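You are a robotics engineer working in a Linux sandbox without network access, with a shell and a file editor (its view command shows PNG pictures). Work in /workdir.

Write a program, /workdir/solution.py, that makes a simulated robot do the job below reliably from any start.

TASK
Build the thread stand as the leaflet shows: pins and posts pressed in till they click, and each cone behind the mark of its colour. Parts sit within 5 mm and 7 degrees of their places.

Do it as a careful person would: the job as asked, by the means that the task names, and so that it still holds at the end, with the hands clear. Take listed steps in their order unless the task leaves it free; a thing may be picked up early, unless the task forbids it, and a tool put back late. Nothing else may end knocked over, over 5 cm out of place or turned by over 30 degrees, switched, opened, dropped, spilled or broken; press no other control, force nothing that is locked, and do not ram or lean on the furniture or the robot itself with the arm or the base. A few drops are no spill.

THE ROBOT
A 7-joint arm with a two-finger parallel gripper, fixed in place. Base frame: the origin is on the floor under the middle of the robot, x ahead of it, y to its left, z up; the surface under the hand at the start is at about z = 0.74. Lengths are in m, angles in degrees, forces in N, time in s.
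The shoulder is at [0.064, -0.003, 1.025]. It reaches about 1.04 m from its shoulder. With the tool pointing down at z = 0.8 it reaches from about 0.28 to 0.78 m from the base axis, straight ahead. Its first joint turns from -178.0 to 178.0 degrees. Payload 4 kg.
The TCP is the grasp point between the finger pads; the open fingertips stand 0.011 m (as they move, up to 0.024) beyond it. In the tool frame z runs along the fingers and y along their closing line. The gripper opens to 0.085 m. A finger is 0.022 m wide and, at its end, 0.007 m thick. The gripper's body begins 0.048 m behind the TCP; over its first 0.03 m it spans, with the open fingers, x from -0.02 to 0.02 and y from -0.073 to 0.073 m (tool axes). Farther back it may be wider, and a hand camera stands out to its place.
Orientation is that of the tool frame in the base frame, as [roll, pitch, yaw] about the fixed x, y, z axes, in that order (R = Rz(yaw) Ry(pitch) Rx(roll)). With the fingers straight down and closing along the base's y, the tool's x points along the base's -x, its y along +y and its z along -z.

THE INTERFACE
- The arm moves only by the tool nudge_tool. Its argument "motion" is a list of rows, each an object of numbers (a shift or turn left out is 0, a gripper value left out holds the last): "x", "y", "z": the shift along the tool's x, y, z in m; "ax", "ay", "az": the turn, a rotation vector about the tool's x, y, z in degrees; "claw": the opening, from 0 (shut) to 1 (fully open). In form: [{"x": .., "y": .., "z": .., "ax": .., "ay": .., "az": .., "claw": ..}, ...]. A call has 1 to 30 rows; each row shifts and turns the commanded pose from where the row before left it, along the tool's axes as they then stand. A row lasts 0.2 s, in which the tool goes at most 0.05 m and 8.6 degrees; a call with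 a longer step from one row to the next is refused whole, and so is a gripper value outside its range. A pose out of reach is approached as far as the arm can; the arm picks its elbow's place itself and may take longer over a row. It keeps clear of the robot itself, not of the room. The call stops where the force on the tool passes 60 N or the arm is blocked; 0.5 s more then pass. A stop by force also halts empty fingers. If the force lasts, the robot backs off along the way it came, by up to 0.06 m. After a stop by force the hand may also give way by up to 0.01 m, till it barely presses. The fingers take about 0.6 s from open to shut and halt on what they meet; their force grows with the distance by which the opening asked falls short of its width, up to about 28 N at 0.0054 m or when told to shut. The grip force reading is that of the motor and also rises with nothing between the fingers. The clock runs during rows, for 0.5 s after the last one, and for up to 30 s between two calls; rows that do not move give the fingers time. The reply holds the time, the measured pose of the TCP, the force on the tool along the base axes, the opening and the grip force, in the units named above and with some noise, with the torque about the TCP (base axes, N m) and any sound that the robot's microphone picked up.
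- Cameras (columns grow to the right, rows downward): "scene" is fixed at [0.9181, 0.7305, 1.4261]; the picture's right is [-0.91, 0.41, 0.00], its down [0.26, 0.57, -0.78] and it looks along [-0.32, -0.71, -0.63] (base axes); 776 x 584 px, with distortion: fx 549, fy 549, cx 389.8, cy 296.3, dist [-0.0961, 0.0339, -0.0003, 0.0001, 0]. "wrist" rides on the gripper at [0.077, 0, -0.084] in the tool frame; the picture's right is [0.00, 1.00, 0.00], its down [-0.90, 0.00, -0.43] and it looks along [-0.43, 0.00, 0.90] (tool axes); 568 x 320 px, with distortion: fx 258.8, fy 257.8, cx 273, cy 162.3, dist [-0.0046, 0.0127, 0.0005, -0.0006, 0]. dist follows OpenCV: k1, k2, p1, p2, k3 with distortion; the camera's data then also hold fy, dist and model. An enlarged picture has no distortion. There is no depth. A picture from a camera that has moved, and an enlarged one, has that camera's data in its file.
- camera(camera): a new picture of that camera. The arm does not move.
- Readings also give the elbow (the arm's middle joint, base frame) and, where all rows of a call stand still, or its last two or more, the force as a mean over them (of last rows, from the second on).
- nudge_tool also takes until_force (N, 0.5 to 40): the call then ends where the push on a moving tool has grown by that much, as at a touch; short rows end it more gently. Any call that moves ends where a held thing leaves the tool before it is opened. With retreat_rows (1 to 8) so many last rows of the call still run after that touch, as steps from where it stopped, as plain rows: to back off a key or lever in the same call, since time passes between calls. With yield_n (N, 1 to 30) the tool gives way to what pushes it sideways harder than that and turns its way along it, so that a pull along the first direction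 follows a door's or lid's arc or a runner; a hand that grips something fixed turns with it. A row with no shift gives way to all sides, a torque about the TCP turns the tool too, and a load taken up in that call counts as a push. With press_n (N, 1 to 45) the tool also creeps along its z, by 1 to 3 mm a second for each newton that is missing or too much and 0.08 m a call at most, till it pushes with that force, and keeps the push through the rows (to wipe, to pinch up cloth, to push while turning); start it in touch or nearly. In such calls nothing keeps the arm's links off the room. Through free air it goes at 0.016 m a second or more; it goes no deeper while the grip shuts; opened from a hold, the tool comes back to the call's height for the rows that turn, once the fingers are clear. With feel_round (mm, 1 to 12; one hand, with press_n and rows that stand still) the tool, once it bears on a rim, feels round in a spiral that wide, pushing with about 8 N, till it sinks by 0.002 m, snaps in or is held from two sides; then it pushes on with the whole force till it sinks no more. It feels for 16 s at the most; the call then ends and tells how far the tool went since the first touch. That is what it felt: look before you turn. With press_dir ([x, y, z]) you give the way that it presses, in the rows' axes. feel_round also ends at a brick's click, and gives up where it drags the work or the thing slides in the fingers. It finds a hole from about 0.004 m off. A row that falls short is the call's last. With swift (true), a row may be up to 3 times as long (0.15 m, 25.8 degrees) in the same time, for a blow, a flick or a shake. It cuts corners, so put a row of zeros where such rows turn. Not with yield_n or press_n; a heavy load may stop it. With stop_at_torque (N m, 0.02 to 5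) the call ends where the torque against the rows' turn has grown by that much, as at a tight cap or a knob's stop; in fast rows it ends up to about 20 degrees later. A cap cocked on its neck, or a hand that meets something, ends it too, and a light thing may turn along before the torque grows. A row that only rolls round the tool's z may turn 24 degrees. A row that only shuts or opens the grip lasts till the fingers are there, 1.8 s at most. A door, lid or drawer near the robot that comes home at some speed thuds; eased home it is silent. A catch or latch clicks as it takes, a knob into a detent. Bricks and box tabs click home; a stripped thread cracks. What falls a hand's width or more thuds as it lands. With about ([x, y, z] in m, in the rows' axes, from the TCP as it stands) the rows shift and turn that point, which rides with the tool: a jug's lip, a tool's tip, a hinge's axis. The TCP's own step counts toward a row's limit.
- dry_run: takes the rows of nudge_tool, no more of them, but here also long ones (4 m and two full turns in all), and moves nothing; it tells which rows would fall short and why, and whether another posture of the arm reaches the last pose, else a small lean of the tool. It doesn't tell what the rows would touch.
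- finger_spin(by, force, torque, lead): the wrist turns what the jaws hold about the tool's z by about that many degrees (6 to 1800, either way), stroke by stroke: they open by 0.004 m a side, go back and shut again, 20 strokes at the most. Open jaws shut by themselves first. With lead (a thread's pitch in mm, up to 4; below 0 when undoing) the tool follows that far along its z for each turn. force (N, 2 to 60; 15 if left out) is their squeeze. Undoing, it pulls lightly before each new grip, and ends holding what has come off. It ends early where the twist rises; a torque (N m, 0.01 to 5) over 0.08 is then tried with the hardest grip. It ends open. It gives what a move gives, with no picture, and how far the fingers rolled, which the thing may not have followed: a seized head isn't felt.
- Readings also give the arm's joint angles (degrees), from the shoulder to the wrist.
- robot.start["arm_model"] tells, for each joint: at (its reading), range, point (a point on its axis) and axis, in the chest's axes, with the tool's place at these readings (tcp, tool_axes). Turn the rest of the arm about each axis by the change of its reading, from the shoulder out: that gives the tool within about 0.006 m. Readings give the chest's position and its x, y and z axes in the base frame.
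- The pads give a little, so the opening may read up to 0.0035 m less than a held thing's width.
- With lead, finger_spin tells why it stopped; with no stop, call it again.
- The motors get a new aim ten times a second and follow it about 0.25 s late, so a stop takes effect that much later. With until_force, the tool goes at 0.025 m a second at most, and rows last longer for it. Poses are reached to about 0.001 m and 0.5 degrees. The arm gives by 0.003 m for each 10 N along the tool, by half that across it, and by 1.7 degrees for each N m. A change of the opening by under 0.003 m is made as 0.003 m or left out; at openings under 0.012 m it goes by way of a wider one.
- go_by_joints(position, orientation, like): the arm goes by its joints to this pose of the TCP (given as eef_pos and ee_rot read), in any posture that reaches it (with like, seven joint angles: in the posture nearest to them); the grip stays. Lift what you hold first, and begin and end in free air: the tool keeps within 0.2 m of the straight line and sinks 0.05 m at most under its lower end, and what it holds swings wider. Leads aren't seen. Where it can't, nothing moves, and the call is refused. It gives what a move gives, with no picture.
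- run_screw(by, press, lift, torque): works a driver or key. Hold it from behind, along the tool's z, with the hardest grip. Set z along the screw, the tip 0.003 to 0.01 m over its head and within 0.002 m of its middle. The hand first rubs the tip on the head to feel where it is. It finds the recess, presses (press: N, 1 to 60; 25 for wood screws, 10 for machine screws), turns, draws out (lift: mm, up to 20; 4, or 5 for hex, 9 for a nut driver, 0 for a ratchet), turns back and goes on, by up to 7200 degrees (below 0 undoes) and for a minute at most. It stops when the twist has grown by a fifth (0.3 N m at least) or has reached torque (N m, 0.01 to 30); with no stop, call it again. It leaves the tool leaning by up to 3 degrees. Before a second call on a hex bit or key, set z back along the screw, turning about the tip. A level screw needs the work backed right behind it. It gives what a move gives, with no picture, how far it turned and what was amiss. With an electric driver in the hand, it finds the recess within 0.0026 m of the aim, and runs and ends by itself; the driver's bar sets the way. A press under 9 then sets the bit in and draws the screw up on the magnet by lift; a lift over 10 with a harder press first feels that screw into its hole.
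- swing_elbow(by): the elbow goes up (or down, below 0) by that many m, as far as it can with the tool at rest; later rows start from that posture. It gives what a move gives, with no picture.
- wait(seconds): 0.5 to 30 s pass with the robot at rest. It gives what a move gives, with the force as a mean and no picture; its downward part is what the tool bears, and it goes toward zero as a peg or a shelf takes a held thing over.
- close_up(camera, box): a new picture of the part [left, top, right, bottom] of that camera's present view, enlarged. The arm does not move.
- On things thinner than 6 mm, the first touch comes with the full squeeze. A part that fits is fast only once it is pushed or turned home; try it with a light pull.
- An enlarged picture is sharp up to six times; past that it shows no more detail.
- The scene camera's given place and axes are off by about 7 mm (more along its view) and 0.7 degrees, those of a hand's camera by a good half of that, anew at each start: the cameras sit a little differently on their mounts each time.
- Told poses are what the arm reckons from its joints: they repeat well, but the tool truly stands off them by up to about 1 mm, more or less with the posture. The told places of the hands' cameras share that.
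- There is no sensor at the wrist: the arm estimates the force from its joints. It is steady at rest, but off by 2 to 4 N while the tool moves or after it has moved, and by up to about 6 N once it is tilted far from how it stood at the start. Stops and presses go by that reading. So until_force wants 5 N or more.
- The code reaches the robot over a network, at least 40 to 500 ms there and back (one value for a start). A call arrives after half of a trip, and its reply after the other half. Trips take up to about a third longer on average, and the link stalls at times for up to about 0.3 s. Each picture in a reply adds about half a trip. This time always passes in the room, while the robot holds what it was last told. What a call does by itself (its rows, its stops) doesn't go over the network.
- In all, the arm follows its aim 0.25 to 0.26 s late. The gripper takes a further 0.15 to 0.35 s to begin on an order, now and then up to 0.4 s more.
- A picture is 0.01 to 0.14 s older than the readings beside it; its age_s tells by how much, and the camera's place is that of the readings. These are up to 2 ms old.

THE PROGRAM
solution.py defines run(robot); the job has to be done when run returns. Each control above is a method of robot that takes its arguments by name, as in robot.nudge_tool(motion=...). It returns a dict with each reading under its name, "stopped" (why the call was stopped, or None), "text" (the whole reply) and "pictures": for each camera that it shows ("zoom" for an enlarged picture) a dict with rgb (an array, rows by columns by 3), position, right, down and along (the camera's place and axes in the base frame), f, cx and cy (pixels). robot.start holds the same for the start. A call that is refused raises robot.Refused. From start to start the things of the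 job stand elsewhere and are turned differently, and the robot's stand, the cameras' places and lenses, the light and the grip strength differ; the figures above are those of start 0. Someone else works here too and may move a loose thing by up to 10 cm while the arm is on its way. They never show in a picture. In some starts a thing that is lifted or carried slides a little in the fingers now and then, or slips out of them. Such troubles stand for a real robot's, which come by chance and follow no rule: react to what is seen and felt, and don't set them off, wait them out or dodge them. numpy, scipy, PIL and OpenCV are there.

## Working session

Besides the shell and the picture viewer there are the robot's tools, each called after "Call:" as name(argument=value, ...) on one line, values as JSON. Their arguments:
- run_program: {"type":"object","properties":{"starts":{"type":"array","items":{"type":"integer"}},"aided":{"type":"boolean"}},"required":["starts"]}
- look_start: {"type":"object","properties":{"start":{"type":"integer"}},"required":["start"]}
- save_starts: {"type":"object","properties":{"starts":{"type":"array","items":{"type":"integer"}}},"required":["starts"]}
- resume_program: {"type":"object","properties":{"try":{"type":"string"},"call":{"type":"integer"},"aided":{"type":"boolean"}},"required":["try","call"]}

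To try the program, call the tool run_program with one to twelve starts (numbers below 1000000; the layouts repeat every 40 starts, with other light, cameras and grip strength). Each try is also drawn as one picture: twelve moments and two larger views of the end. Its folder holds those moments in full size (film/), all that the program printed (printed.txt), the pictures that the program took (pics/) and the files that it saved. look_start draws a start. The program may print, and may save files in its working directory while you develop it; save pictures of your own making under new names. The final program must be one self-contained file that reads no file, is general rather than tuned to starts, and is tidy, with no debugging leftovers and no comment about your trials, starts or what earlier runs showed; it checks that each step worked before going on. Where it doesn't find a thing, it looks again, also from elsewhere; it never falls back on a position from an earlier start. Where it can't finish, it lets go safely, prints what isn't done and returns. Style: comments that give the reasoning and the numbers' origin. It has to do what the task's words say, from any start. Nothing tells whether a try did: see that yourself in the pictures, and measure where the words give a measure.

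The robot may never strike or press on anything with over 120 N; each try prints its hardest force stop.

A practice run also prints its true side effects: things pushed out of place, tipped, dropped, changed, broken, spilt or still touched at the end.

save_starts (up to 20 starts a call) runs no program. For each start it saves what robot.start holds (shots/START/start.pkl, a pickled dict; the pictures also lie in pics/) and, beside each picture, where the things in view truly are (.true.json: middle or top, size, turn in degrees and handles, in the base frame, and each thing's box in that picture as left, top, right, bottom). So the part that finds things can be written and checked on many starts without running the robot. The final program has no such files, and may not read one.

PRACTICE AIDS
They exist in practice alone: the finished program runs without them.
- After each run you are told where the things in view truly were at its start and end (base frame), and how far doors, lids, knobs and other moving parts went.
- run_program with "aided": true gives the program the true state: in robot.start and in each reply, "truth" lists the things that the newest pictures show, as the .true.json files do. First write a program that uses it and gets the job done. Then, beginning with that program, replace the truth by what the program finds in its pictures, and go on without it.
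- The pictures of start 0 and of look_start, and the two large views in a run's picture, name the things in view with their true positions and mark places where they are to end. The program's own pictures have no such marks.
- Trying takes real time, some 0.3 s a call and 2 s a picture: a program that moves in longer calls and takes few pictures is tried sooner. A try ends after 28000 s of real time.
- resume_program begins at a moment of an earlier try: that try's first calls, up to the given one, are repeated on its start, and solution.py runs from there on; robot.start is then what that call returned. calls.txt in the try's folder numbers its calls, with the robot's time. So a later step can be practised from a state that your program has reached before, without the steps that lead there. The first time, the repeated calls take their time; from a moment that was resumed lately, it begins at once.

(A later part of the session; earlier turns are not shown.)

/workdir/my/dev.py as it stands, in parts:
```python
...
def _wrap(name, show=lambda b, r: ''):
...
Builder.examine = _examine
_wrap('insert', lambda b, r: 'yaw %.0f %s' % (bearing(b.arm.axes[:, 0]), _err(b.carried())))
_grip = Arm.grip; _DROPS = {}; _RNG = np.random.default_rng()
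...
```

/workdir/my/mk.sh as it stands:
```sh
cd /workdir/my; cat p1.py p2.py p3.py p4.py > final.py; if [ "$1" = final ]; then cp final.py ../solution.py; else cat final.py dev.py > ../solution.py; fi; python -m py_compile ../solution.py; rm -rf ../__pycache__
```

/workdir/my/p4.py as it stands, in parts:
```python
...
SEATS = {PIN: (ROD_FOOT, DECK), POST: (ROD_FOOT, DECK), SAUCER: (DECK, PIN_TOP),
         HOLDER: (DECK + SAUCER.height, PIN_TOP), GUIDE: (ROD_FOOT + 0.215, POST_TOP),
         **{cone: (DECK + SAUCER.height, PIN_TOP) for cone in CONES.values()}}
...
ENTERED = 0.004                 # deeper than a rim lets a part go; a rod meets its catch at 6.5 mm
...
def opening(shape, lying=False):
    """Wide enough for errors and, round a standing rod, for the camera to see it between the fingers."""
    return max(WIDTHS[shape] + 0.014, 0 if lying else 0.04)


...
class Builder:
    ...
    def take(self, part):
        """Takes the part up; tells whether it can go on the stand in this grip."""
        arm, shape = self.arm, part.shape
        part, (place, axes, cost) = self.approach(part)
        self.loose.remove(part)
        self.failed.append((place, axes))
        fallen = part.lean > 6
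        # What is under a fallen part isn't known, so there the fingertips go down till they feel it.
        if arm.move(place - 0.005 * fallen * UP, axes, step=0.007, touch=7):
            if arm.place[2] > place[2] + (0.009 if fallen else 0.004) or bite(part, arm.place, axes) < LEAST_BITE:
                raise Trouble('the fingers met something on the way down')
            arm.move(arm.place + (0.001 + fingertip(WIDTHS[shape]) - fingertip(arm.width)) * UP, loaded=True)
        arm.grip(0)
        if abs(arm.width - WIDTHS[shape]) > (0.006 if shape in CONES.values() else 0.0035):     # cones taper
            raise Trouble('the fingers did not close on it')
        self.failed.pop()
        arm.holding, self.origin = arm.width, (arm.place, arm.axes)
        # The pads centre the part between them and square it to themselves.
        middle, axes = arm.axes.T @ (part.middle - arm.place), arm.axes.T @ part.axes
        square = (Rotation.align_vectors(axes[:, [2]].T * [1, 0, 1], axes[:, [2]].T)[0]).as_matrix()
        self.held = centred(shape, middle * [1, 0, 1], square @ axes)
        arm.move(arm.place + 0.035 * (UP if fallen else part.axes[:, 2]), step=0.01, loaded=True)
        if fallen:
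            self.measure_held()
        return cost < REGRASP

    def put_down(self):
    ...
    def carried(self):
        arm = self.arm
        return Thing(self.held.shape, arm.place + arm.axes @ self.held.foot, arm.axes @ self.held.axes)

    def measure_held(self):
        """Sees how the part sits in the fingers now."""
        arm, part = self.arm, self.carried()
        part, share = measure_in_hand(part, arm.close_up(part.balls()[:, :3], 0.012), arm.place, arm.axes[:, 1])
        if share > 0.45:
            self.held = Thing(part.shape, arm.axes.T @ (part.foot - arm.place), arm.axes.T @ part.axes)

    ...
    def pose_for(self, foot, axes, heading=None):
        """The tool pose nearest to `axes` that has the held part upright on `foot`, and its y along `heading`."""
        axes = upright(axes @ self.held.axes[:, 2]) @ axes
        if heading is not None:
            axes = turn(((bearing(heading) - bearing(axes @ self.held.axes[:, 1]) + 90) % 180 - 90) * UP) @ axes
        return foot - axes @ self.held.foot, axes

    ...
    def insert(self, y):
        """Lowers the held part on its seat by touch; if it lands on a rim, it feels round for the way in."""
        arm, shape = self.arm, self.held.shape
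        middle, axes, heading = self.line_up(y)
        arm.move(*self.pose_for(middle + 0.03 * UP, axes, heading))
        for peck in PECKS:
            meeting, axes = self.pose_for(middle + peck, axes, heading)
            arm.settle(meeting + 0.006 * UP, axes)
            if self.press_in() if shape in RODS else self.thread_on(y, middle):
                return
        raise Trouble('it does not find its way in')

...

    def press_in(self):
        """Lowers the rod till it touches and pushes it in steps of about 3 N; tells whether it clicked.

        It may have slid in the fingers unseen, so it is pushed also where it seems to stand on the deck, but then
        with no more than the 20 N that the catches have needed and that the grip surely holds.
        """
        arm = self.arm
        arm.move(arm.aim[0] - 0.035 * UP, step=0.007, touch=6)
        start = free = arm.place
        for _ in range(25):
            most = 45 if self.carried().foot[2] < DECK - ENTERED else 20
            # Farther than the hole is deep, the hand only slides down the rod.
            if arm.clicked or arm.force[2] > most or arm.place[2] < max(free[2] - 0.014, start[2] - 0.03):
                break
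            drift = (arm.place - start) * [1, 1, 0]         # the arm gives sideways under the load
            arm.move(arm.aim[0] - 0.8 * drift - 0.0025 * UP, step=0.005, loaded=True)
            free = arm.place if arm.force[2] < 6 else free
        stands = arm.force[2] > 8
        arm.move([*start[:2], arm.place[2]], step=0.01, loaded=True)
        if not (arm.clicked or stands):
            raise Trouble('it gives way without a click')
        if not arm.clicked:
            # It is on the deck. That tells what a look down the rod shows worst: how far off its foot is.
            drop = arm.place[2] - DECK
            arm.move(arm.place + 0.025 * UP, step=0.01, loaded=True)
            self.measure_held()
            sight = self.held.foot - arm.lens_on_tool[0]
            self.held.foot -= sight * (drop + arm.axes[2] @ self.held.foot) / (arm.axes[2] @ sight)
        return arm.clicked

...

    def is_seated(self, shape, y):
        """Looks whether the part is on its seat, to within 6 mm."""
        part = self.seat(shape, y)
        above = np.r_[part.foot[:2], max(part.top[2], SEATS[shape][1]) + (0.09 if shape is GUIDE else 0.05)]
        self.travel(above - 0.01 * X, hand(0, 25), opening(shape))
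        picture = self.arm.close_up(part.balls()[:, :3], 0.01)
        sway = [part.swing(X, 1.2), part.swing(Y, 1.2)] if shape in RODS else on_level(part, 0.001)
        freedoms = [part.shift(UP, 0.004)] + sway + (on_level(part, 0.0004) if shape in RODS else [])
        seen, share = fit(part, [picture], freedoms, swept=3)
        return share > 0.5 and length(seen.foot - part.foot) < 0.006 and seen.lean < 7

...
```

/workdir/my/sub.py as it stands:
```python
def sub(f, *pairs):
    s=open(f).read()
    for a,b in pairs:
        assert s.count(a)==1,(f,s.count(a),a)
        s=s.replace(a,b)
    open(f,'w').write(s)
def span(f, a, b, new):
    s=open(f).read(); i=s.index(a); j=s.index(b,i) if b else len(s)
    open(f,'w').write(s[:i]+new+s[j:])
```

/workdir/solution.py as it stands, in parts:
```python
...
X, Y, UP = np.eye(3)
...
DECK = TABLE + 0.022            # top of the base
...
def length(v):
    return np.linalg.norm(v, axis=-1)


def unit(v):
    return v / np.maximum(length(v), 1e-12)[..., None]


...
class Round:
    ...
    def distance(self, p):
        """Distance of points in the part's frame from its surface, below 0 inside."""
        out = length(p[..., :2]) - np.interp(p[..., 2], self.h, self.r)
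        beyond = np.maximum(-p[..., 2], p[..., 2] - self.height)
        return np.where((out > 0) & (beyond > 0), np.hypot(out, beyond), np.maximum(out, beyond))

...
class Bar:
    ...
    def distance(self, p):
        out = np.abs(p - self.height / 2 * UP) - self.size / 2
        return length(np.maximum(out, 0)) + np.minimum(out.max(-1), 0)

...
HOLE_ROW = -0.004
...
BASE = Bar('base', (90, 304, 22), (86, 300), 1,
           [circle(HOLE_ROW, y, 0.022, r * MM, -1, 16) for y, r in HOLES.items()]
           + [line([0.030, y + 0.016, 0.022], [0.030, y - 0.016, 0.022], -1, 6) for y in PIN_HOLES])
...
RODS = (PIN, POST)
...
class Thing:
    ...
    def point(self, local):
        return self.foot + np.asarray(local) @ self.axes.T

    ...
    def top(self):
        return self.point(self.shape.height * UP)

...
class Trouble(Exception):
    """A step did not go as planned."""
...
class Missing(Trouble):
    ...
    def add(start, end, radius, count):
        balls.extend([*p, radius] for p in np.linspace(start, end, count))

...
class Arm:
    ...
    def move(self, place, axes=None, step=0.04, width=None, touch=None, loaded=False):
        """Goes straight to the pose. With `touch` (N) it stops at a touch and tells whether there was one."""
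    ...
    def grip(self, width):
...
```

```bash
cd /workdir/runs; for r in 027_start212 027_start219; do echo == $r; grep -a -A400 draw_base_near $r/log.txt | grep -av 'measure_loose\|measure_rod\|check_base' | cut -c1-170 | head -90; done
```

```text
== 027_start212
   64 c39 draw_base_near [ 0.6848 -0.0102  0.74  ] cpu 0.1
   86 c52 take True yaw 15 t0 15 w 0.0076 [-3.1, 47.2, -38.9, 78.7, 38.6, 51.0, -29.1] cpu 0.6
   90 c57  f30 find_hole hole q 1.00 [0.6812 0.0674 0.7612] d [-0.5 -0.2 -0.8] lean 0.0 
   90 c58  h31 held pin q 0.81 [0.2 0.6 0.1] twist 0.1  
   98 c64    . touch ['heard: snap'] [0.6812, 0.0683, 0.8487] F [-0.5, -1.5, -4.5] w 0.0076
   99 c65 press_in (True, array([0.6811, 0.0684, 0.8498]), array([-0.0225,  0.0007,  0.0836])) cpu 0.0
   99 c65 insert 0.078 yaw -0  cpu 1.2
  107 c71  f32 is_seated pin q 0.85 [0.6816 0.0675 0.7504] d [0.3 0.7 2.4] lean 0.4 
  107 c71 install pin 0.078 [-11.6, 36.2, -31.2, 90.9, 38.5, 37.1, -37.6] cpu 2.1
  117 c78 take True yaw 15 t0 15 w 0.0076 [1.2, 57.8, -37.5, 53.9, 36.9, 62.5, -18.3] cpu 0.6
  123 c83  f38 find_hole hole q 1.00 [ 0.681  -0.0105  0.7625] d [-0.2 -0.1  0.5] lean 0.0 
  123 c84  h39 held pin q 0.79 [-0.2  0.1 -0. ] twist 0.1  
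  130 c87    . touch  [0.685, -0.0142, 0.863] F [0.1, -0.7, 3.1] w 0.0076
  145 c102  h40 held pin q 0.43 [ 0.3 -0.3  0.1] twist 0.3 ~slid 
  145 c102 press_in (False, array([ 0.6852, -0.0143,  0.8685]), array([-0.0163, -0.0032,  0.0798])) cpu 0.8
  151 c107    . touch  [0.6765, -0.0134, 0.8428] F [-0.2, -1.3, 0.6] w 0.0076
  161 c117  h41 held pin q 0.50 [ -0.7   2.7 -16.7] twist 10.2 ~slid 
  161 c117 press_in (False, array([ 0.6744, -0.0165,  0.8684]), array([-0.0246, -0.0004,  0.0771])) cpu 0.8
  168 c122    . touch  [0.6726, -0.0104, 0.8329] F [0.8, -1.1, -0.2] w 0.0076
  174 c127    .  ['heard: snap'] [0.6742, -0.0104, 0.8286] F [0.0, 0.0, 11.7] w 0.0076
  175 c128 press_in (True, array([ 0.6743, -0.0105,  0.8286]), array([-0.0246, -0.0004,  0.0771])) cpu 0.0
  175 c128 insert 0.0 yaw -0  cpu 2.8
  180 c133  f42 is_seated pin q 0.88 [ 0.681  -0.0107  0.7494] d [-6.1 -0.8  1.3] lean 2.7 
  180 c133 install pin 0.0 [-21.1, 35.8, -31.4, 92.0, 33.6, 34.7, -25.5] cpu 3.7
  193 c141 take True yaw 15 t0 15 w 0.0076 [-1.1, 36.4, -34.3, 97.0, 35.4, 41.3, -34.7] cpu 0.6
  198 c146  f48 find_hole hole q 1.00 [ 0.6805 -0.0884  0.7606] d [-0.6 -0.2 -1.4] lean 0.0 
  198 c147  h49 held pin q 0.72 [0.  0.2 0. ] twist 0.0  
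  206 c153    . touch  [0.6818, -0.0914, 0.8632] F [-0.5, -1.2, 1.1] w 0.0076
  216 c163  h50 held pin q 0.55 [ 0.6  2.9 -7.7] twist 3.9 ~slid 
  216 c163 press_in (False, array([ 0.682 , -0.092 ,  0.8882]), array([-0.0331,  0.    ,  0.0957])) cpu 0.8
  223 c168    . touch  [0.6813, -0.0879, 0.8622] F [-0.2, -0.7, 1.7] w 0.0076
  231 c176    .  ['heard: snap'] [0.6815, -0.088, 0.8487] F [-0.8, 0.8, 9.4] w 0.0076
  232 c177 press_in (True, array([ 0.6811, -0.0884,  0.8487]), array([-0.0331,  0.    ,  0.0957])) cpu 0.0
  232 c177 insert -0.078 yaw -0  cpu 1.9
  237 c182  f51 is_seated pin q 0.90 [ 0.6811 -0.0884  0.7492] d [ 1.5 -0.6  1.2] lean 0.7 
  237 c182 install pin -0.078 [-31.2, 37.0, -33.2, 90.6, 28.6, 34.4, -12.8] cpu 2.7
  251 c191 take True yaw -30 t0 20 w 0.0101 [-47.3, 33.2, -29.7, 80.1, 23.2, 51.8, -17.2] cpu 0.7
  257 c196  f57 find_hole hole q 1.00 [0.6812 0.1244 0.7596] d [-0.6  0.  -2.4] lean 0.0 
  257 c197  h58 held post q 0.74 [ 0.1  0.4 -0.1] twist 0.2  
  261 c199    .  ['heard: snap'] [0.6804, 0.125, 0.9512] F [0.1, 0.0, 5.1] w 0.0101
  266 c203    . touch  [0.6808, 0.1251, 0.9412] F [2.2, 2.9, -4.2] w 0.0101
  267 c204 press_in (True, array([0.6803, 0.1251, 0.9412]), array([-0.0609,  0.0002,  0.1686])) cpu 0.0
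  267 c204 insert 0.135 yaw 0  cpu 1.4
  274 c210  f59 is_seated post q 0.86 [0.6816 0.1244 0.7472] d [-3.8  0.8 -0.8] lean 0.9 
  274 c210 install post 0.135 [-4.9, 31.6, -33.1, 76.7, 31.2, 55.6, -33.9] cpu 2.5
  288 c218 take True yaw -30 t0 20 w 0.0101 [-36.3, 45.0, -25.9, 57.5, 24.6, 61.9, -17.7] cpu 0.7
  292 c223  f65 find_hole hole q 0.97 [ 0.6801 -0.1455  0.759 ] d [-0.4 -0.1 -3. ] lean 0.0 
  292 c224  h66 held post q 0.68 [0.6 0.4 0.1] twist 0.0  
  301 c230    . touch  [0.6787, -0.1493, 0.9646] F [-0.9, -1.9, 2.0] w 0.0101
  311 c240  h67 held post q 0.30 [ 0.3 -0.2  0.1] twist 0.4 ~slid 
  311 c240 press_in (False, array([ 0.6777, -0.1483,  0.9895]), array([-0.0679, -0.0033,  0.1905])) cpu 1.2
  318 c245    . touch  [0.6795, -0.1483, 0.9642] F [0.7, -0.4, -0.5] w 0.0101
  330 c257  h68 held post q 0.40 [  2.2   0.7 -10.9] twist 1.2 ~slid 
  330 c257 press_in (False, array([ 0.6795, -0.1475,  0.9854]), array([-0.0661, -0.0032,  0.187 ])) cpu 1.3
  338 c262    . touch  [0.6811, -0.1485, 0.9604] F [0.3, 0.0, 0.6] w 0.0101
  348 c272  h69 held post q 0.36 [-0.4 -0.2 -0.2] twist 0.1 ~slid 
  348 c272 press_in (False, array([ 0.6812, -0.1487,  0.9846]), array([-0.066 , -0.0032,  0.1868])) cpu 1.3
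  355 c277    . touch  [0.6789, -0.1471, 0.9599] F [0.6, -0.6, 1.7] w 0.0101
  365 c287  h70 held post q 0.38 [ -0.2   0.8 -14. ] twist 0.6 ~slid 
  365 c287 press_in (False, array([ 0.6782, -0.1475,  0.985 ]), array([-0.0658, -0.0032,  0.1864])) cpu 1.4
  372 c292    . touch  [0.6773, -0.1488, 0.9594] F [1.5, 0.3, 2.1] w 0.0101
  382 c302  h71 held post q 0.52 [ -0.7   2.7 -16.4] twist 5.9 ~slid 
  382 c302 press_in (False, array([ 0.6772, -0.1483,  0.9848]), array([-0.0814, -0.0003,  0.1805])) cpu 1.3
  389 c307    . touch  [0.6748, -0.1479, 0.9596] F [-0.1, 0.4, 1.9] w 0.0101
  400 c318  h72 held post q 0.75 [ 2.4 -0.   0.7] twist 0.2  
  400 c318 press_in (False, array([ 0.6751, -0.1476,  0.9844]), array([-0.0838, -0.0001,  0.1785])) cpu 1.4
  408 c323    . touch  [0.6816, -0.1458, 0.9591] F [1.5, -1.4, 0.6] w 0.0101
  418 c333  h73 held post q 0.72 [0.3 0.5 0.1] twist 0.4  
  418 c333 press_in (False, array([ 0.6819, -0.1458,  0.9843]), array([-0.0852,  0.0003,  0.1774])) cpu 1.5
  425 c338    . touch  [0.6799, -0.1425, 0.9589] F [-1.6, -2.0, 0.2] w 0.0101
  435 c348  h74 held post q 0.73 [-0.6  0.2 -0. ] twist 0.8  
  435 c348 press_in (False, array([ 0.6803, -0.142 ,  0.9841]), array([-0.0872,  0.0005,  0.1765])) cpu 1.4
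  442 c353    . touch  [0.6774, -0.141, 0.9587] F [0.0, -1.0, 0.7] w 0.0101
  452 c363  h75 held post q 0.77 [-0.  -0.2  0.2] twist 0.4  
  452 c363 press_in (False, array([ 0.6747, -0.1398,  0.9834]), array([-0.0882,  0.0003,  0.1755])) cpu 1.3
  460 c368    . touch  [0.6743, -0.1421, 0.9584] F [0.0, 1.0, 2.0] w 0.0101
  470 c378  h76 held post q 0.73 [-0.1 -0.   0.1] twist 0.7  
  470 c378 press_in (False, array([ 0.6741, -0.1428,  0.9836]), array([-0.0902,  0.0002,  0.1744])) cpu 1.1
  477 c383    . touch  [0.6736, -0.1454, 0.9581] F [1.4, -0.5, 0.1] w 0.0101
  487 c393  h77 held post q 0.71 [-0.3 -0.   0.2] twist 0.4  
  487 c393 press_in (False, array([ 0.6714, -0.1457,  0.9831]), array([-0.0908,  0.0005,  0.1736])) cpu 1.0
  494 c398    . touch  [0.6739, -0.148, 0.9581] F [0.4, -0.4, 0.5] w 0.0101
  505 c409  h78 held post q 0.69 [-0.1  0.3  0.1] twist 0.7  
  505 c409 press_in (False, array([ 0.6739, -0.1485,  0.9828]), array([-0.0925,  0.0009,  0.1721])) cpu 1.1
  512 c414    . touch  [0.6769, -0.1487, 0.9575] F [0.5, -1.6, 0.3] w 0.0101
  522 c424  h79 held post q 0.67 [-0.4 -0.5  0.1] twist 0.7  
  522 c424 press_in (False, array([ 0.6766, -0.1497,  0.9821]), array([-0.0944,  0.0001,  0.171 ])) cpu 1.0
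  529 c429    . touch  [0.6791, -0.1484, 0.9571] F [2.5, -0.9, 0.1] w 0.0101
  540 c440  h80 held post q 0.65 [-0.1  0.1  0.2] twist 0.7  
  540 c440 press_in (False, array([ 0.6791, -0.1486,  0.9819]), array([-0.0958,  0.0001,  0.1693])) cpu 1.0
== 027_start219
   80 c44 draw_base_near [0.6897 0.0001 0.74  ] cpu 2.2
  100 c57 take True yaw 15 t0 15 w 0.0077 [-2.3, 47.2, -38.1, 78.0, 38.3, 51.4, -29.0] cpu 0.6
  104 c62  f31 find_hole hole q 1.00 [0.6857 0.0783 0.761 ] d [-0.7  0.  -1. ] lean 0.0 
  104 c63  h32 held pin q 0.84 [-0.3 -0.3 -0.2] twist 0.2  
  112 c69    . touch ['heard: snap'] [0.6856, 0.0779, 0.8489] F [2.8, -2.6, -2.8] w 0.0077
  113 c70 press_in (True, array([0.6855, 0.0779, 0.8489]), array([-0.0226, -0.0002,  0.0839])) cpu 0.0
  113 c70 insert 0.078 yaw 0  cpu 1.2
  119 c76  f33 is_seated pin q 0.86 [0.6863 0.078  0.749 ] d [-2.4  1.1  1. ] lean 1.2 
  119 c76 install pin 0.078 [-9.8, 36.9, -30.6, 89.2, 37.8, 38.6, -38.2] cpu 2.1
  130 c83 take True yaw 15 t0 15 w 0.0077 [1.5, 57.8, -37.1, 53.7, 36.5, 62.2, -18.2] cpu 0.6
  136 c88  f39 find_hole hole q 1.00 [0.6852 0.0001 0.7611] d [-0.7 -0.2 -0.9] lean 0.0 
  136 c89  h40 held pin q 0.88 [ 0.1 -1.   0.2] twist 0.0  
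  144 c95    . touch  [0.6894, -0.0054, 0.8628] F [0.4, 0.0, -0.1] w 0.0077
  164 c115  h41 held pin q 0.36 [-0.3 -0.7 -0. ] twist 0.4 ~slid 
  164 c115 press_in (False, array([ 0.6889, -0.0054,  0.8735]), array([-0.0195, -0.0043,  0.0842])) cpu 0.7
  170 c120    . touch  [0.6817, -0.0035, 0.8482] F [-0.1, -1.0, 1.5] w 0.0077
  179 c129  h42 held pin q 0.38 [-0.4 -1.6 -9.7] twist 13.8 ~slid 
  179 c129 press_in (False, array([ 0.6817, -0.0049,  0.8738]), array([-0.0195, -0.0043,  0.0841])) cpu 0.8
  182 c131    . touch  [0.6847, -0.0047, 0.848] F [-0.1, 0.7, 1.1] w 0.0077
  191 c140  h43 held pin q 0.38 [ -1.7  -0.5 -22.8] twist 1.3 ~slid 
  191 c140 press_in (False, array([ 0.6842, -0.0044,  0.873 ]), array([-0.0192, -0.0043,  0.0837])) cpu 0.8
  194 c142    . touch  [0.682, -0.0019, 0.8479] F [-0.6, 1.5, 1.8] w 0.0077
  203 c151  h44 held pin q 0.50 [ -3.    2.3 -10.6] twist 1.1 ~slid 
  203 c151 press_in (False, array([ 0.6824, -0.002 ,  0.872 ]), array([-0.0124, -0.002 ,  0.085 ])) cpu 0.8
  209 c156    . touch  [0.6752, -0.0017, 0.8471] F [-0.4, 0.5, -0.6] w 0.0077
  219 c166  h45 held pin q 0.46 [ 0.9  1.2 -6.5] twist 7.4 ~slid 
  219 c166 press_in (False, array([ 0.674 , -0.0023,  0.8711]), array([-0.0214, -0.0007,  0.0816])) cpu 0.9
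  225 c171    . touch  [0.6758, -0.0029, 0.8476] F [0.8, -0.2, -1.1] w 0.0077
  235 c181  h46 held pin q 0.53 [-4.7 -0.2 -3.2] twist 0.2 ~slid 
  235 c181 press_in (False, array([ 0.6751, -0.002 ,  0.872 ]), array([-0.017 , -0.0009,  0.0847])) cpu 0.9
  241 c186    . touch  [0.675, -0.0009, 0.8469] F [-0.2, -1.6, 1.7] w 0.0077
  251 c196  h47 held pin q 0.51 [-2.2 -0.3 -4.4] twist 0.5 ~slid 
  251 c196 press_in (False, array([ 0.6735, -0.0008,  0.8715]), array([-0.0146, -0.0013,  0.0844])) cpu 0.9
  257 c201    . touch  [0.6712, 0.0015, 0.8464] F [0.3, -2.1, 1.1] w 0.0077
  268 c212  h48 held pin q 0.47 [-1.5  0.3 -9.1] twist 1.7 ~slid 
  268 c212 press_in (False, array([0.6706, 0.0015, 0.8704]), array([-0.0141, -0.0009,  0.0836])) cpu 0.9
  275 c217    . touch  [0.6652, 0.0036, 0.8453] F [-1.3, -0.3, 1.5] w 0.0077
  284 c227  h49 held pin q 0.37 [ 0.5 -1.1  0. ] twist 0.1 ~slid 
  284 c227 press_in (False, array([0.6658, 0.0021, 0.8704]), array([-0.0145, -0.0009,  0.0843])) cpu 0.9
  291 c232    . touch  [0.6607, 0.0028, 0.8302] F [-0.4, 0.2, 0.3] w 0.0077
  308 c249  h50 held pin q 0.43 [ 0.5 -0.9  0.2] twist 0.2 ~slid 
  308 c249 press_in (False, array([0.6634, 0.001 , 0.8301]), array([ 0.0048, -0.0006,  0.048 ])) cpu 0.9
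  314 c254    . touch  [0.6582, -0.0006, 0.8018] F [-0.1, -3.2, 2.1] w 0.0077
  335 c275  h51 held pin q 0.41 [ -2.4  -0.5 -16.5] twist 0.7 ~slid 
  335 c275 press_in (False, array([0.6574, 0.    , 0.8145]), array([ 0.0118, -0.0004,  0.0348])) cpu 1.0
  341 c280    . touch  [0.658, -0.0035, 0.7893] F [-2.8, -1.2, 1.2] w 0.0077
  350 c289  h52 held pin q 0.42 [ -1.9   0.6 -15.5] twist 1.0 ~slid 
  350 c289 press_in (False, array([ 0.6581, -0.0047,  0.8146]), array([ 0.0118, -0.0004,  0.0349])) cpu 0.7
  356 c294    . touch  [0.6607, -0.0041, 0.789] F [-1.0, 0.4, 1.0] w 0.0077
  365 c303  h53 held pin q 0.33 [ 0.1 -0.5  0. ] twist 0.1 ~slid 
  365 c303 press_in (False, array([ 0.6596, -0.0045,  0.815 ]), array([ 0.0119, -0.0004,  0.0347])) cpu 0.7
  371 c308    . touch  [0.6631, -0.0029, 0.7896] F [1.2, 0.5, 1.4] w 0.0077
  378 c316  h54 held pin q 0.39 [ -0.8   0.1 -14.1] twist 0.7 ~slid 
  378 c316 press_in (False, array([ 0.6634, -0.0032,  0.8141]), array([ 0.0119, -0.0004,  0.0347])) cpu 0.7
  378 c316 !! insert it does not find its way in [ 0.6634 -0.0032  0.8141] [-9.5, 42.8, -14.4, 98.0, 31.0, 19.0, -26.5]
  380 c317 !! insert the hand has no room at its place [ 0.6633 -0.0036  0.8545] [-12.0, 39.2, -18.2, 96.3, 28.6, 24.9, -23.6]
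  382 c318 !! insert the hand has no room at its place [ 0.663  -0.004   0.8951] [-14.1, 35.9, -21.3, 94.0, 26.0, 30.8, -20.7]
  384 c319 !! insert the hand has no room at its place [ 0.6627 -0.0047  0.9355] [-15.7, 33.0, -23.8, 90.9, 23.4, 36.8, -17.9]
  385 c320 !! insert the hand has no room at its place [ 0.6625 -0.0057  0.9758] [-18.0, 30.8, -27.3, 87.1, 22.4, 43.3, -16.4]
  387 c321 !! insert the hand has no room at its place [ 0.6621 -0.0063  1.0165] [-18.7, 28.7, -28.6, 82.6, 20.1, 49.6, -14.1]
  388 c322 !! insert the hand has no room at its place [ 0.6613 -0.0073  1.0565] [-18.9, 27.1, -29.3, 77.5, 18.3, 55.9, -12.1]
  390 c323 !! insert the hand has no room at its place [ 0.6609 -0.0086  1.097 ] [-18.7, 26.0, -29.6, 71.6, 17.0, 62.6, -10.3]
  392 c324 !! install the pin could not be put in place [ 0.6603 -0.01    1.137 ] [-18.0, 25.6, -29.5, 64.6, 16.1, 69.7, -8.8]
```

```bash
cd /workdir/my; cat d8.py; python d8.py 3 024_start212:38 024_start212:46 024_start212:47 024_start212:50 024_start212:53 024_start212:65
```

```text
import sys,cv2
from dd import tile
import numpy as np
ims=[cv2.imread('/workdir/runs/%s/f/%s.jpg'%tuple(a.split(':'))) for a in sys.argv[2:]]
n=int(sys.argv[1]); ims+=[0*ims[0]]*(-len(ims)%n)
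cv2.imwrite('a.png',np.vstack([np.hstack(ims[i:i+n]) for i in range(0,len(ims),n)]))
```

View /workdir/my/a.png

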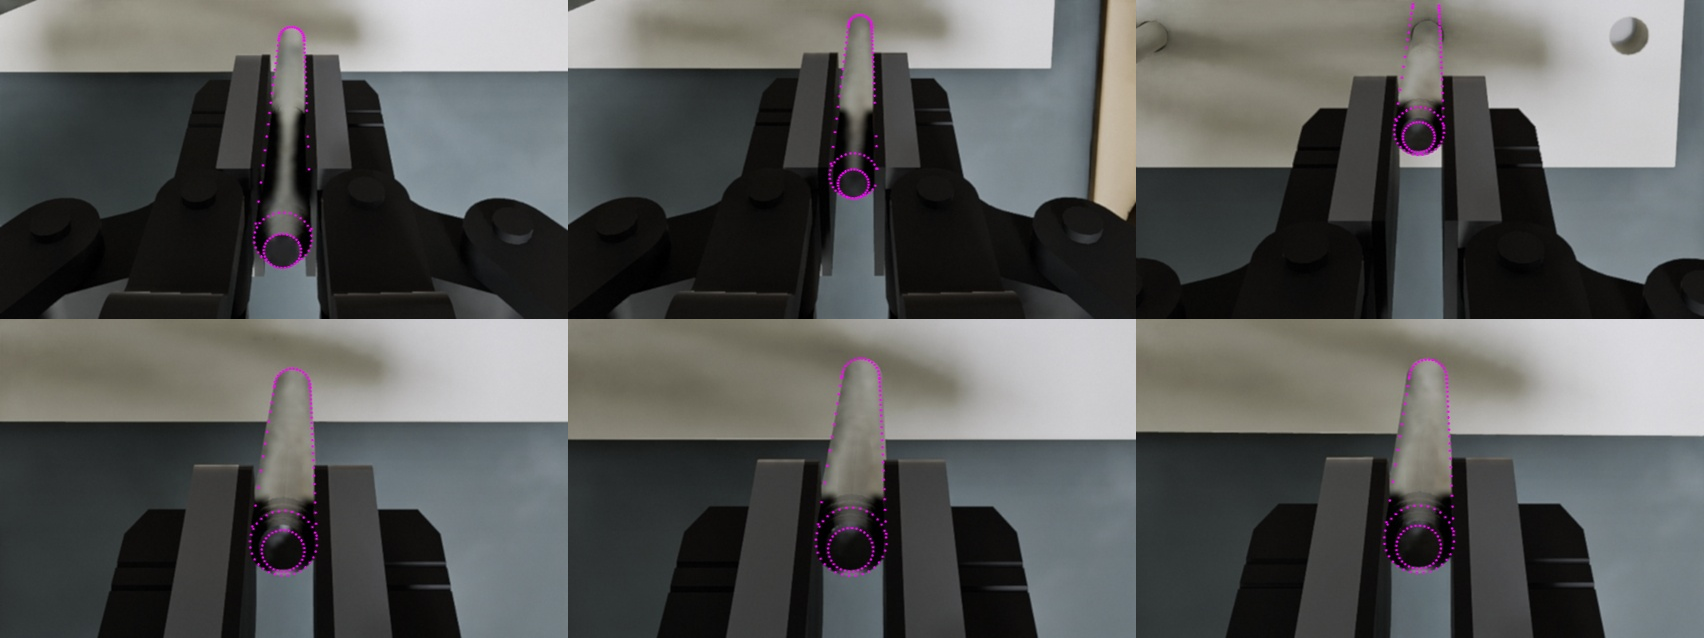

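```bash
cd /workdir/my; cat > ed10.py <<'EOF'
from sub import *
span('p4.py', '    def press_in(self):', '    def is_seated(', '''    def press_in(self, y):
        """Lowers the rod till it touches and presses it home; tells whether it went in, else lifts it clear."""
        arm = self.arm
        arm.move(arm.aim[0] - 0.03 * UP, step=0.007, touch=6)
        if not arm.clicked and self.carried().foot[2] > DECK - ENTERED:     # pressed there, it would tip in the grip
            arm.move(arm.place + 0.016 * UP, step=0.007, loaded=True)
            if self.gauge(y) > 0.002:
                raise Trouble('it has slid in the fingers')
            return False
        start = arm.place
        # Steps of about 3 N. Deeper than the hole, the hand would only slide down the rod.
        while (arm.force[2] < (5 if arm.clicked else 45)
               and arm.place[2] > start[2] - 0.013 and arm.aim[0][2] > start[2] - 0.05):
            drift = (arm.place - start) * [1, 1, 0]         # the arm gives sideways under the load
            arm.move(arm.aim[0] - 0.8 * drift - 0.0025 * UP, step=0.005, loaded=True)
        arm.move([*start[:2], arm.place[2] - 0.001], step=0.01, loaded=True)
        if not arm.clicked:
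            self.gauge(y)
            raise Trouble('it does not click')
        return True

    def gauge(self, y):
        """Touches the deck beside the hole with the rod, since a look down it shows the direction of its foot well
        but not the distance. Gives by how much the foot was off."""
        arm, before = self.arm, self.held.foot
        place, axes = self.pose_for(self.base.point([HOLE_ROW - 0.018, y, BASE.height]), arm.axes)
        arm.move([*arm.place[:2], max(arm.place[2], place[2] + 0.025)], step=0.01, loaded=True)
        arm.move(place + 0.025 * UP, axes, step=0.01)
        for _ in range(2):      # the force estimate drifts, so the first stop may be a false one
            if not arm.move(place - 0.02 * UP, step=0.007, touch=5):
                raise Trouble('its foot does not meet the deck')
        drop = arm.place[2] - DECK
        arm.move(arm.place + 0.03 * UP, step=0.01, loaded=True)
        self.measure_held()
        sight = self.held.foot - arm.lens_on_tool[0]
        self.held.foot = self.held.foot - sight * (drop + arm.axes[2] @ self.held.foot) / (arm.axes[2] @ sight)
        return length(self.held.foot - before)

    def let_go(self):
        """Comes to rest, opens and rises straight up till the fingers are clear of the part and of its pin."""
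        arm, part = self.arm, self.carried()
        arm.move(arm.aim[0], loaded=True)
        self.held = None
        arm.grip(opening(part.shape, part.lying))
        arm.move([*arm.place[:2], max(part.top[2], SEATS[part.shape][1]) + 0.04], step=0.02, loaded=True)

''')
sub('p4.py', ('if self.press_in() if shape', 'if self.press_in(y) if shape'),
 ('''        self.measure_held()
        return middle, axes, heading
''', '''        before = self.held.foot
        self.measure_held()
        if shape in RODS and length(self.held.foot - before) > 0.004:
            self.gauge(y)
        return middle, axes, heading
'''))
EOF
python ed10.py
cat > xp3.py <<'EOF'

_steps = Builder.steps
Builder.steps = lambda b: [s for s in _steps(b) if s[0] in RODS]
# (unseen extra length, error ahead, persistent error along the sight, error of the hole)
_CASES = [(0.008, 0, 0, 0), (0, 0, 0.012, 0), (0.018, 0, 0, 0), (0, 0, 0, 0.0035), (0.0, 0.004, -0.012, 0)]
_mhd = Builder.measure_held; _lu = Builder.line_up; _seen = set()
def _mheld(b):
    _mhd(b); s = unit(b.held.foot - b.arm.lens_on_tool[0]); b.held.foot = b.held.foot + s * _CASES[len(b.built)][2]
def _lineup(b, y):
    m, a, h = _lu(b, y); up, ahead, _, hole = _CASES[len(b.built)]
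    if y not in _seen: b.held.foot = b.held.foot + b.arm.axes.T @ (up * UP + ahead * X)
    _seen.add(y); return m + hole * Y, a, h
Builder.measure_held = _mheld; Builder.line_up = _lineup
_wrap('press_in', lambda b, r: (r, b.arm.place, b.held.foot))
EOF
sed -i "s/^_wrap('insert'/_wrap('gauge', lambda b, r: '~slid %.4f %s' % (r, b.held.foot)); _wrap('insert'/" dev.py
sh mk.sh; python smoke.py; cat xp3.py >> ../solution.py
```

```text
Stopped, because the base was not found. Not in place: everything.
```

Call:
run_program(starts=[212,219])

```text
start 212: the program ran to its end; ended at 420 s after 317 calls; force stops 0; side effects: none; picture: runs/028_start212/film.png
truly, at the start (base frame, m): thread stand base middle [0.75, -0.01, 0.751], turned 90.0 degrees; felted saucer middle [0.75, -0.225, 0.753], turned 90.0 degrees; cone holder middle [0.75, 0.247, 0.768], turned 90.0 degrees; red overlocker cone middle [0.66, 0.327, 0.803], turned 90.0 degrees; felted saucer middle [0.66, -0.225, 0.753], turned 90.0 degrees; cone holder middle [0.66, 0.247, 0.768], turned 90.0 degrees; yellow overlocker cone middle [0.57, 0.327, 0.803], turned 90.0 degrees; felted saucer middle [0.57, -0.225, 0.753], turned 90.0 degrees; cone holder middle [0.57, 0.247, 0.768], turned 90.0 degrees; blue overlocker cone middle [0.75, 0.327, 0.803], turned 90.0 degrees; thread guide middle [0.66, -0.365, 0.761], turned 180.0 degrees; spool pin middle [0.75, 0.187, 0.81], turned 90.0 degrees; spool pin middle [0.66, 0.187, 0.81], turned 90.0 degrees; spool pin middle [0.57, 0.187, 0.81], turned 90.0 degrees; tall post middle [0.69, -0.305, 0.864], turned 90.0 degrees; tall post middle [0.59, -0.305, 0.864], turned 90.0 degrees
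truly, at the end (base frame, m): thread stand base middle [0.686, -0.01, 0.751], turned 90.0 degrees; felted saucer middle [0.75, -0.225, 0.753], turned 90.0 degrees; cone holder middle [0.75, 0.247, 0.768], turned 90.0 degrees; red overlocker cone middle [0.66, 0.327, 0.803], turned 90.0 degrees; felted saucer middle [0.66, -0.225, 0.753], turned 90.0 degrees; cone holder middle [0.66, 0.247, 0.768], turned 90.0 degrees; yellow overlocker cone middle [0.57, 0.327, 0.803], turned 90.0 degrees; felted saucer middle [0.57, -0.225, 0.753], turned 90.0 degrees; cone holder middle [0.57, 0.247, 0.768], turned 90.0 degrees; blue overlocker cone middle [0.75, 0.327, 0.803], turned 90.0 degrees; thread guide middle [0.66, -0.365, 0.761], turned 180.0 degrees; spool pin middle [0.682, -0.01, 0.811], turned 75.0 degrees; spool pin middle [0.682, 0.068, 0.811], turned 75.0 degrees; spool pin middle [0.681, -0.088, 0.811], turned 75.0 degrees; tall post middle [0.69, -0.305, 0.864], turned 90.0 degrees; tall post middle [0.659, -0.333, 0.772], turned -122.0 degrees
Stopped, because the post could not be put in place. Not in place: post, post.

start 219: the program ran to its end; ended at 436 s after 330 calls; force stops 0; side effects: none; picture: runs/028_start219/film.png
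truly, at the start (base frame, m): thread stand base middle [0.75, -0.01, 0.751], turned 90.0 degrees; felted saucer middle [0.75, -0.225, 0.753], turned 90.0 degrees; cone holder middle [0.75, 0.247, 0.768], turned 90.0 degrees; red overlocker cone middle [0.66, 0.327, 0.803], turned 90.0 degrees; felted saucer middle [0.66, -0.225, 0.753], turned 90.0 degrees; cone holder middle [0.66, 0.247, 0.768], turned 90.0 degrees; yellow overlocker cone middle [0.57, 0.327, 0.803], turned 90.0 degrees; felted saucer middle [0.57, -0.225, 0.753], turned 90.0 degrees; cone holder middle [0.57, 0.247, 0.768], turned 90.0 degrees; blue overlocker cone middle [0.75, 0.327, 0.803], turned 90.0 degrees; thread guide middle [0.66, -0.365, 0.761], turned 180.0 degrees; spool pin middle [0.75, 0.187, 0.81], turned 90.0 degrees; spool pin middle [0.66, 0.187, 0.81], turned 90.0 degrees; spool pin middle [0.57, 0.187, 0.81], turned 90.0 degrees; tall post middle [0.69, -0.305, 0.864], turned 90.0 degrees; tall post middle [0.59, -0.305, 0.864], turned 90.0 degrees
truly, at the end (base frame, m): thread stand base middle [0.685, -0.01, 0.751], turned 90.0 degrees; felted saucer middle [0.75, -0.225, 0.753], turned 90.0 degrees; cone holder middle [0.75, 0.247, 0.768], turned 90.0 degrees; red overlocker cone middle [0.66, 0.327, 0.803], turned 90.0 degrees; felted saucer middle [0.66, -0.225, 0.753], turned 90.0 degrees; cone holder middle [0.66, 0.247, 0.768], turned 90.0 degrees; yellow overlocker cone middle [0.57, 0.327, 0.803], turned 90.0 degrees; felted saucer middle [0.57, -0.225, 0.753], turned 90.0 degrees; cone holder middle [0.57, 0.247, 0.768], turned 90.0 degrees; blue overlocker cone middle [0.75, 0.327, 0.803], turned 90.0 degrees; thread guide middle [0.66, -0.365, 0.761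], turned 180.0 degrees; spool pin middle [0.681, -0.01, 0.811], turned 75.0 degrees; spool pin middle [0.682, 0.068, 0.81], turned 75.0 degrees; spool pin middle [0.681, -0.088, 0.811], turned 75.0 degrees; tall post middle [0.69, -0.305, 0.864], turned 90.0 degrees; tall post middle [0.653, -0.341, 0.772], turned 60.0 degrees
Stopped, because the post could not be put in place. Not in place: post, post.
```

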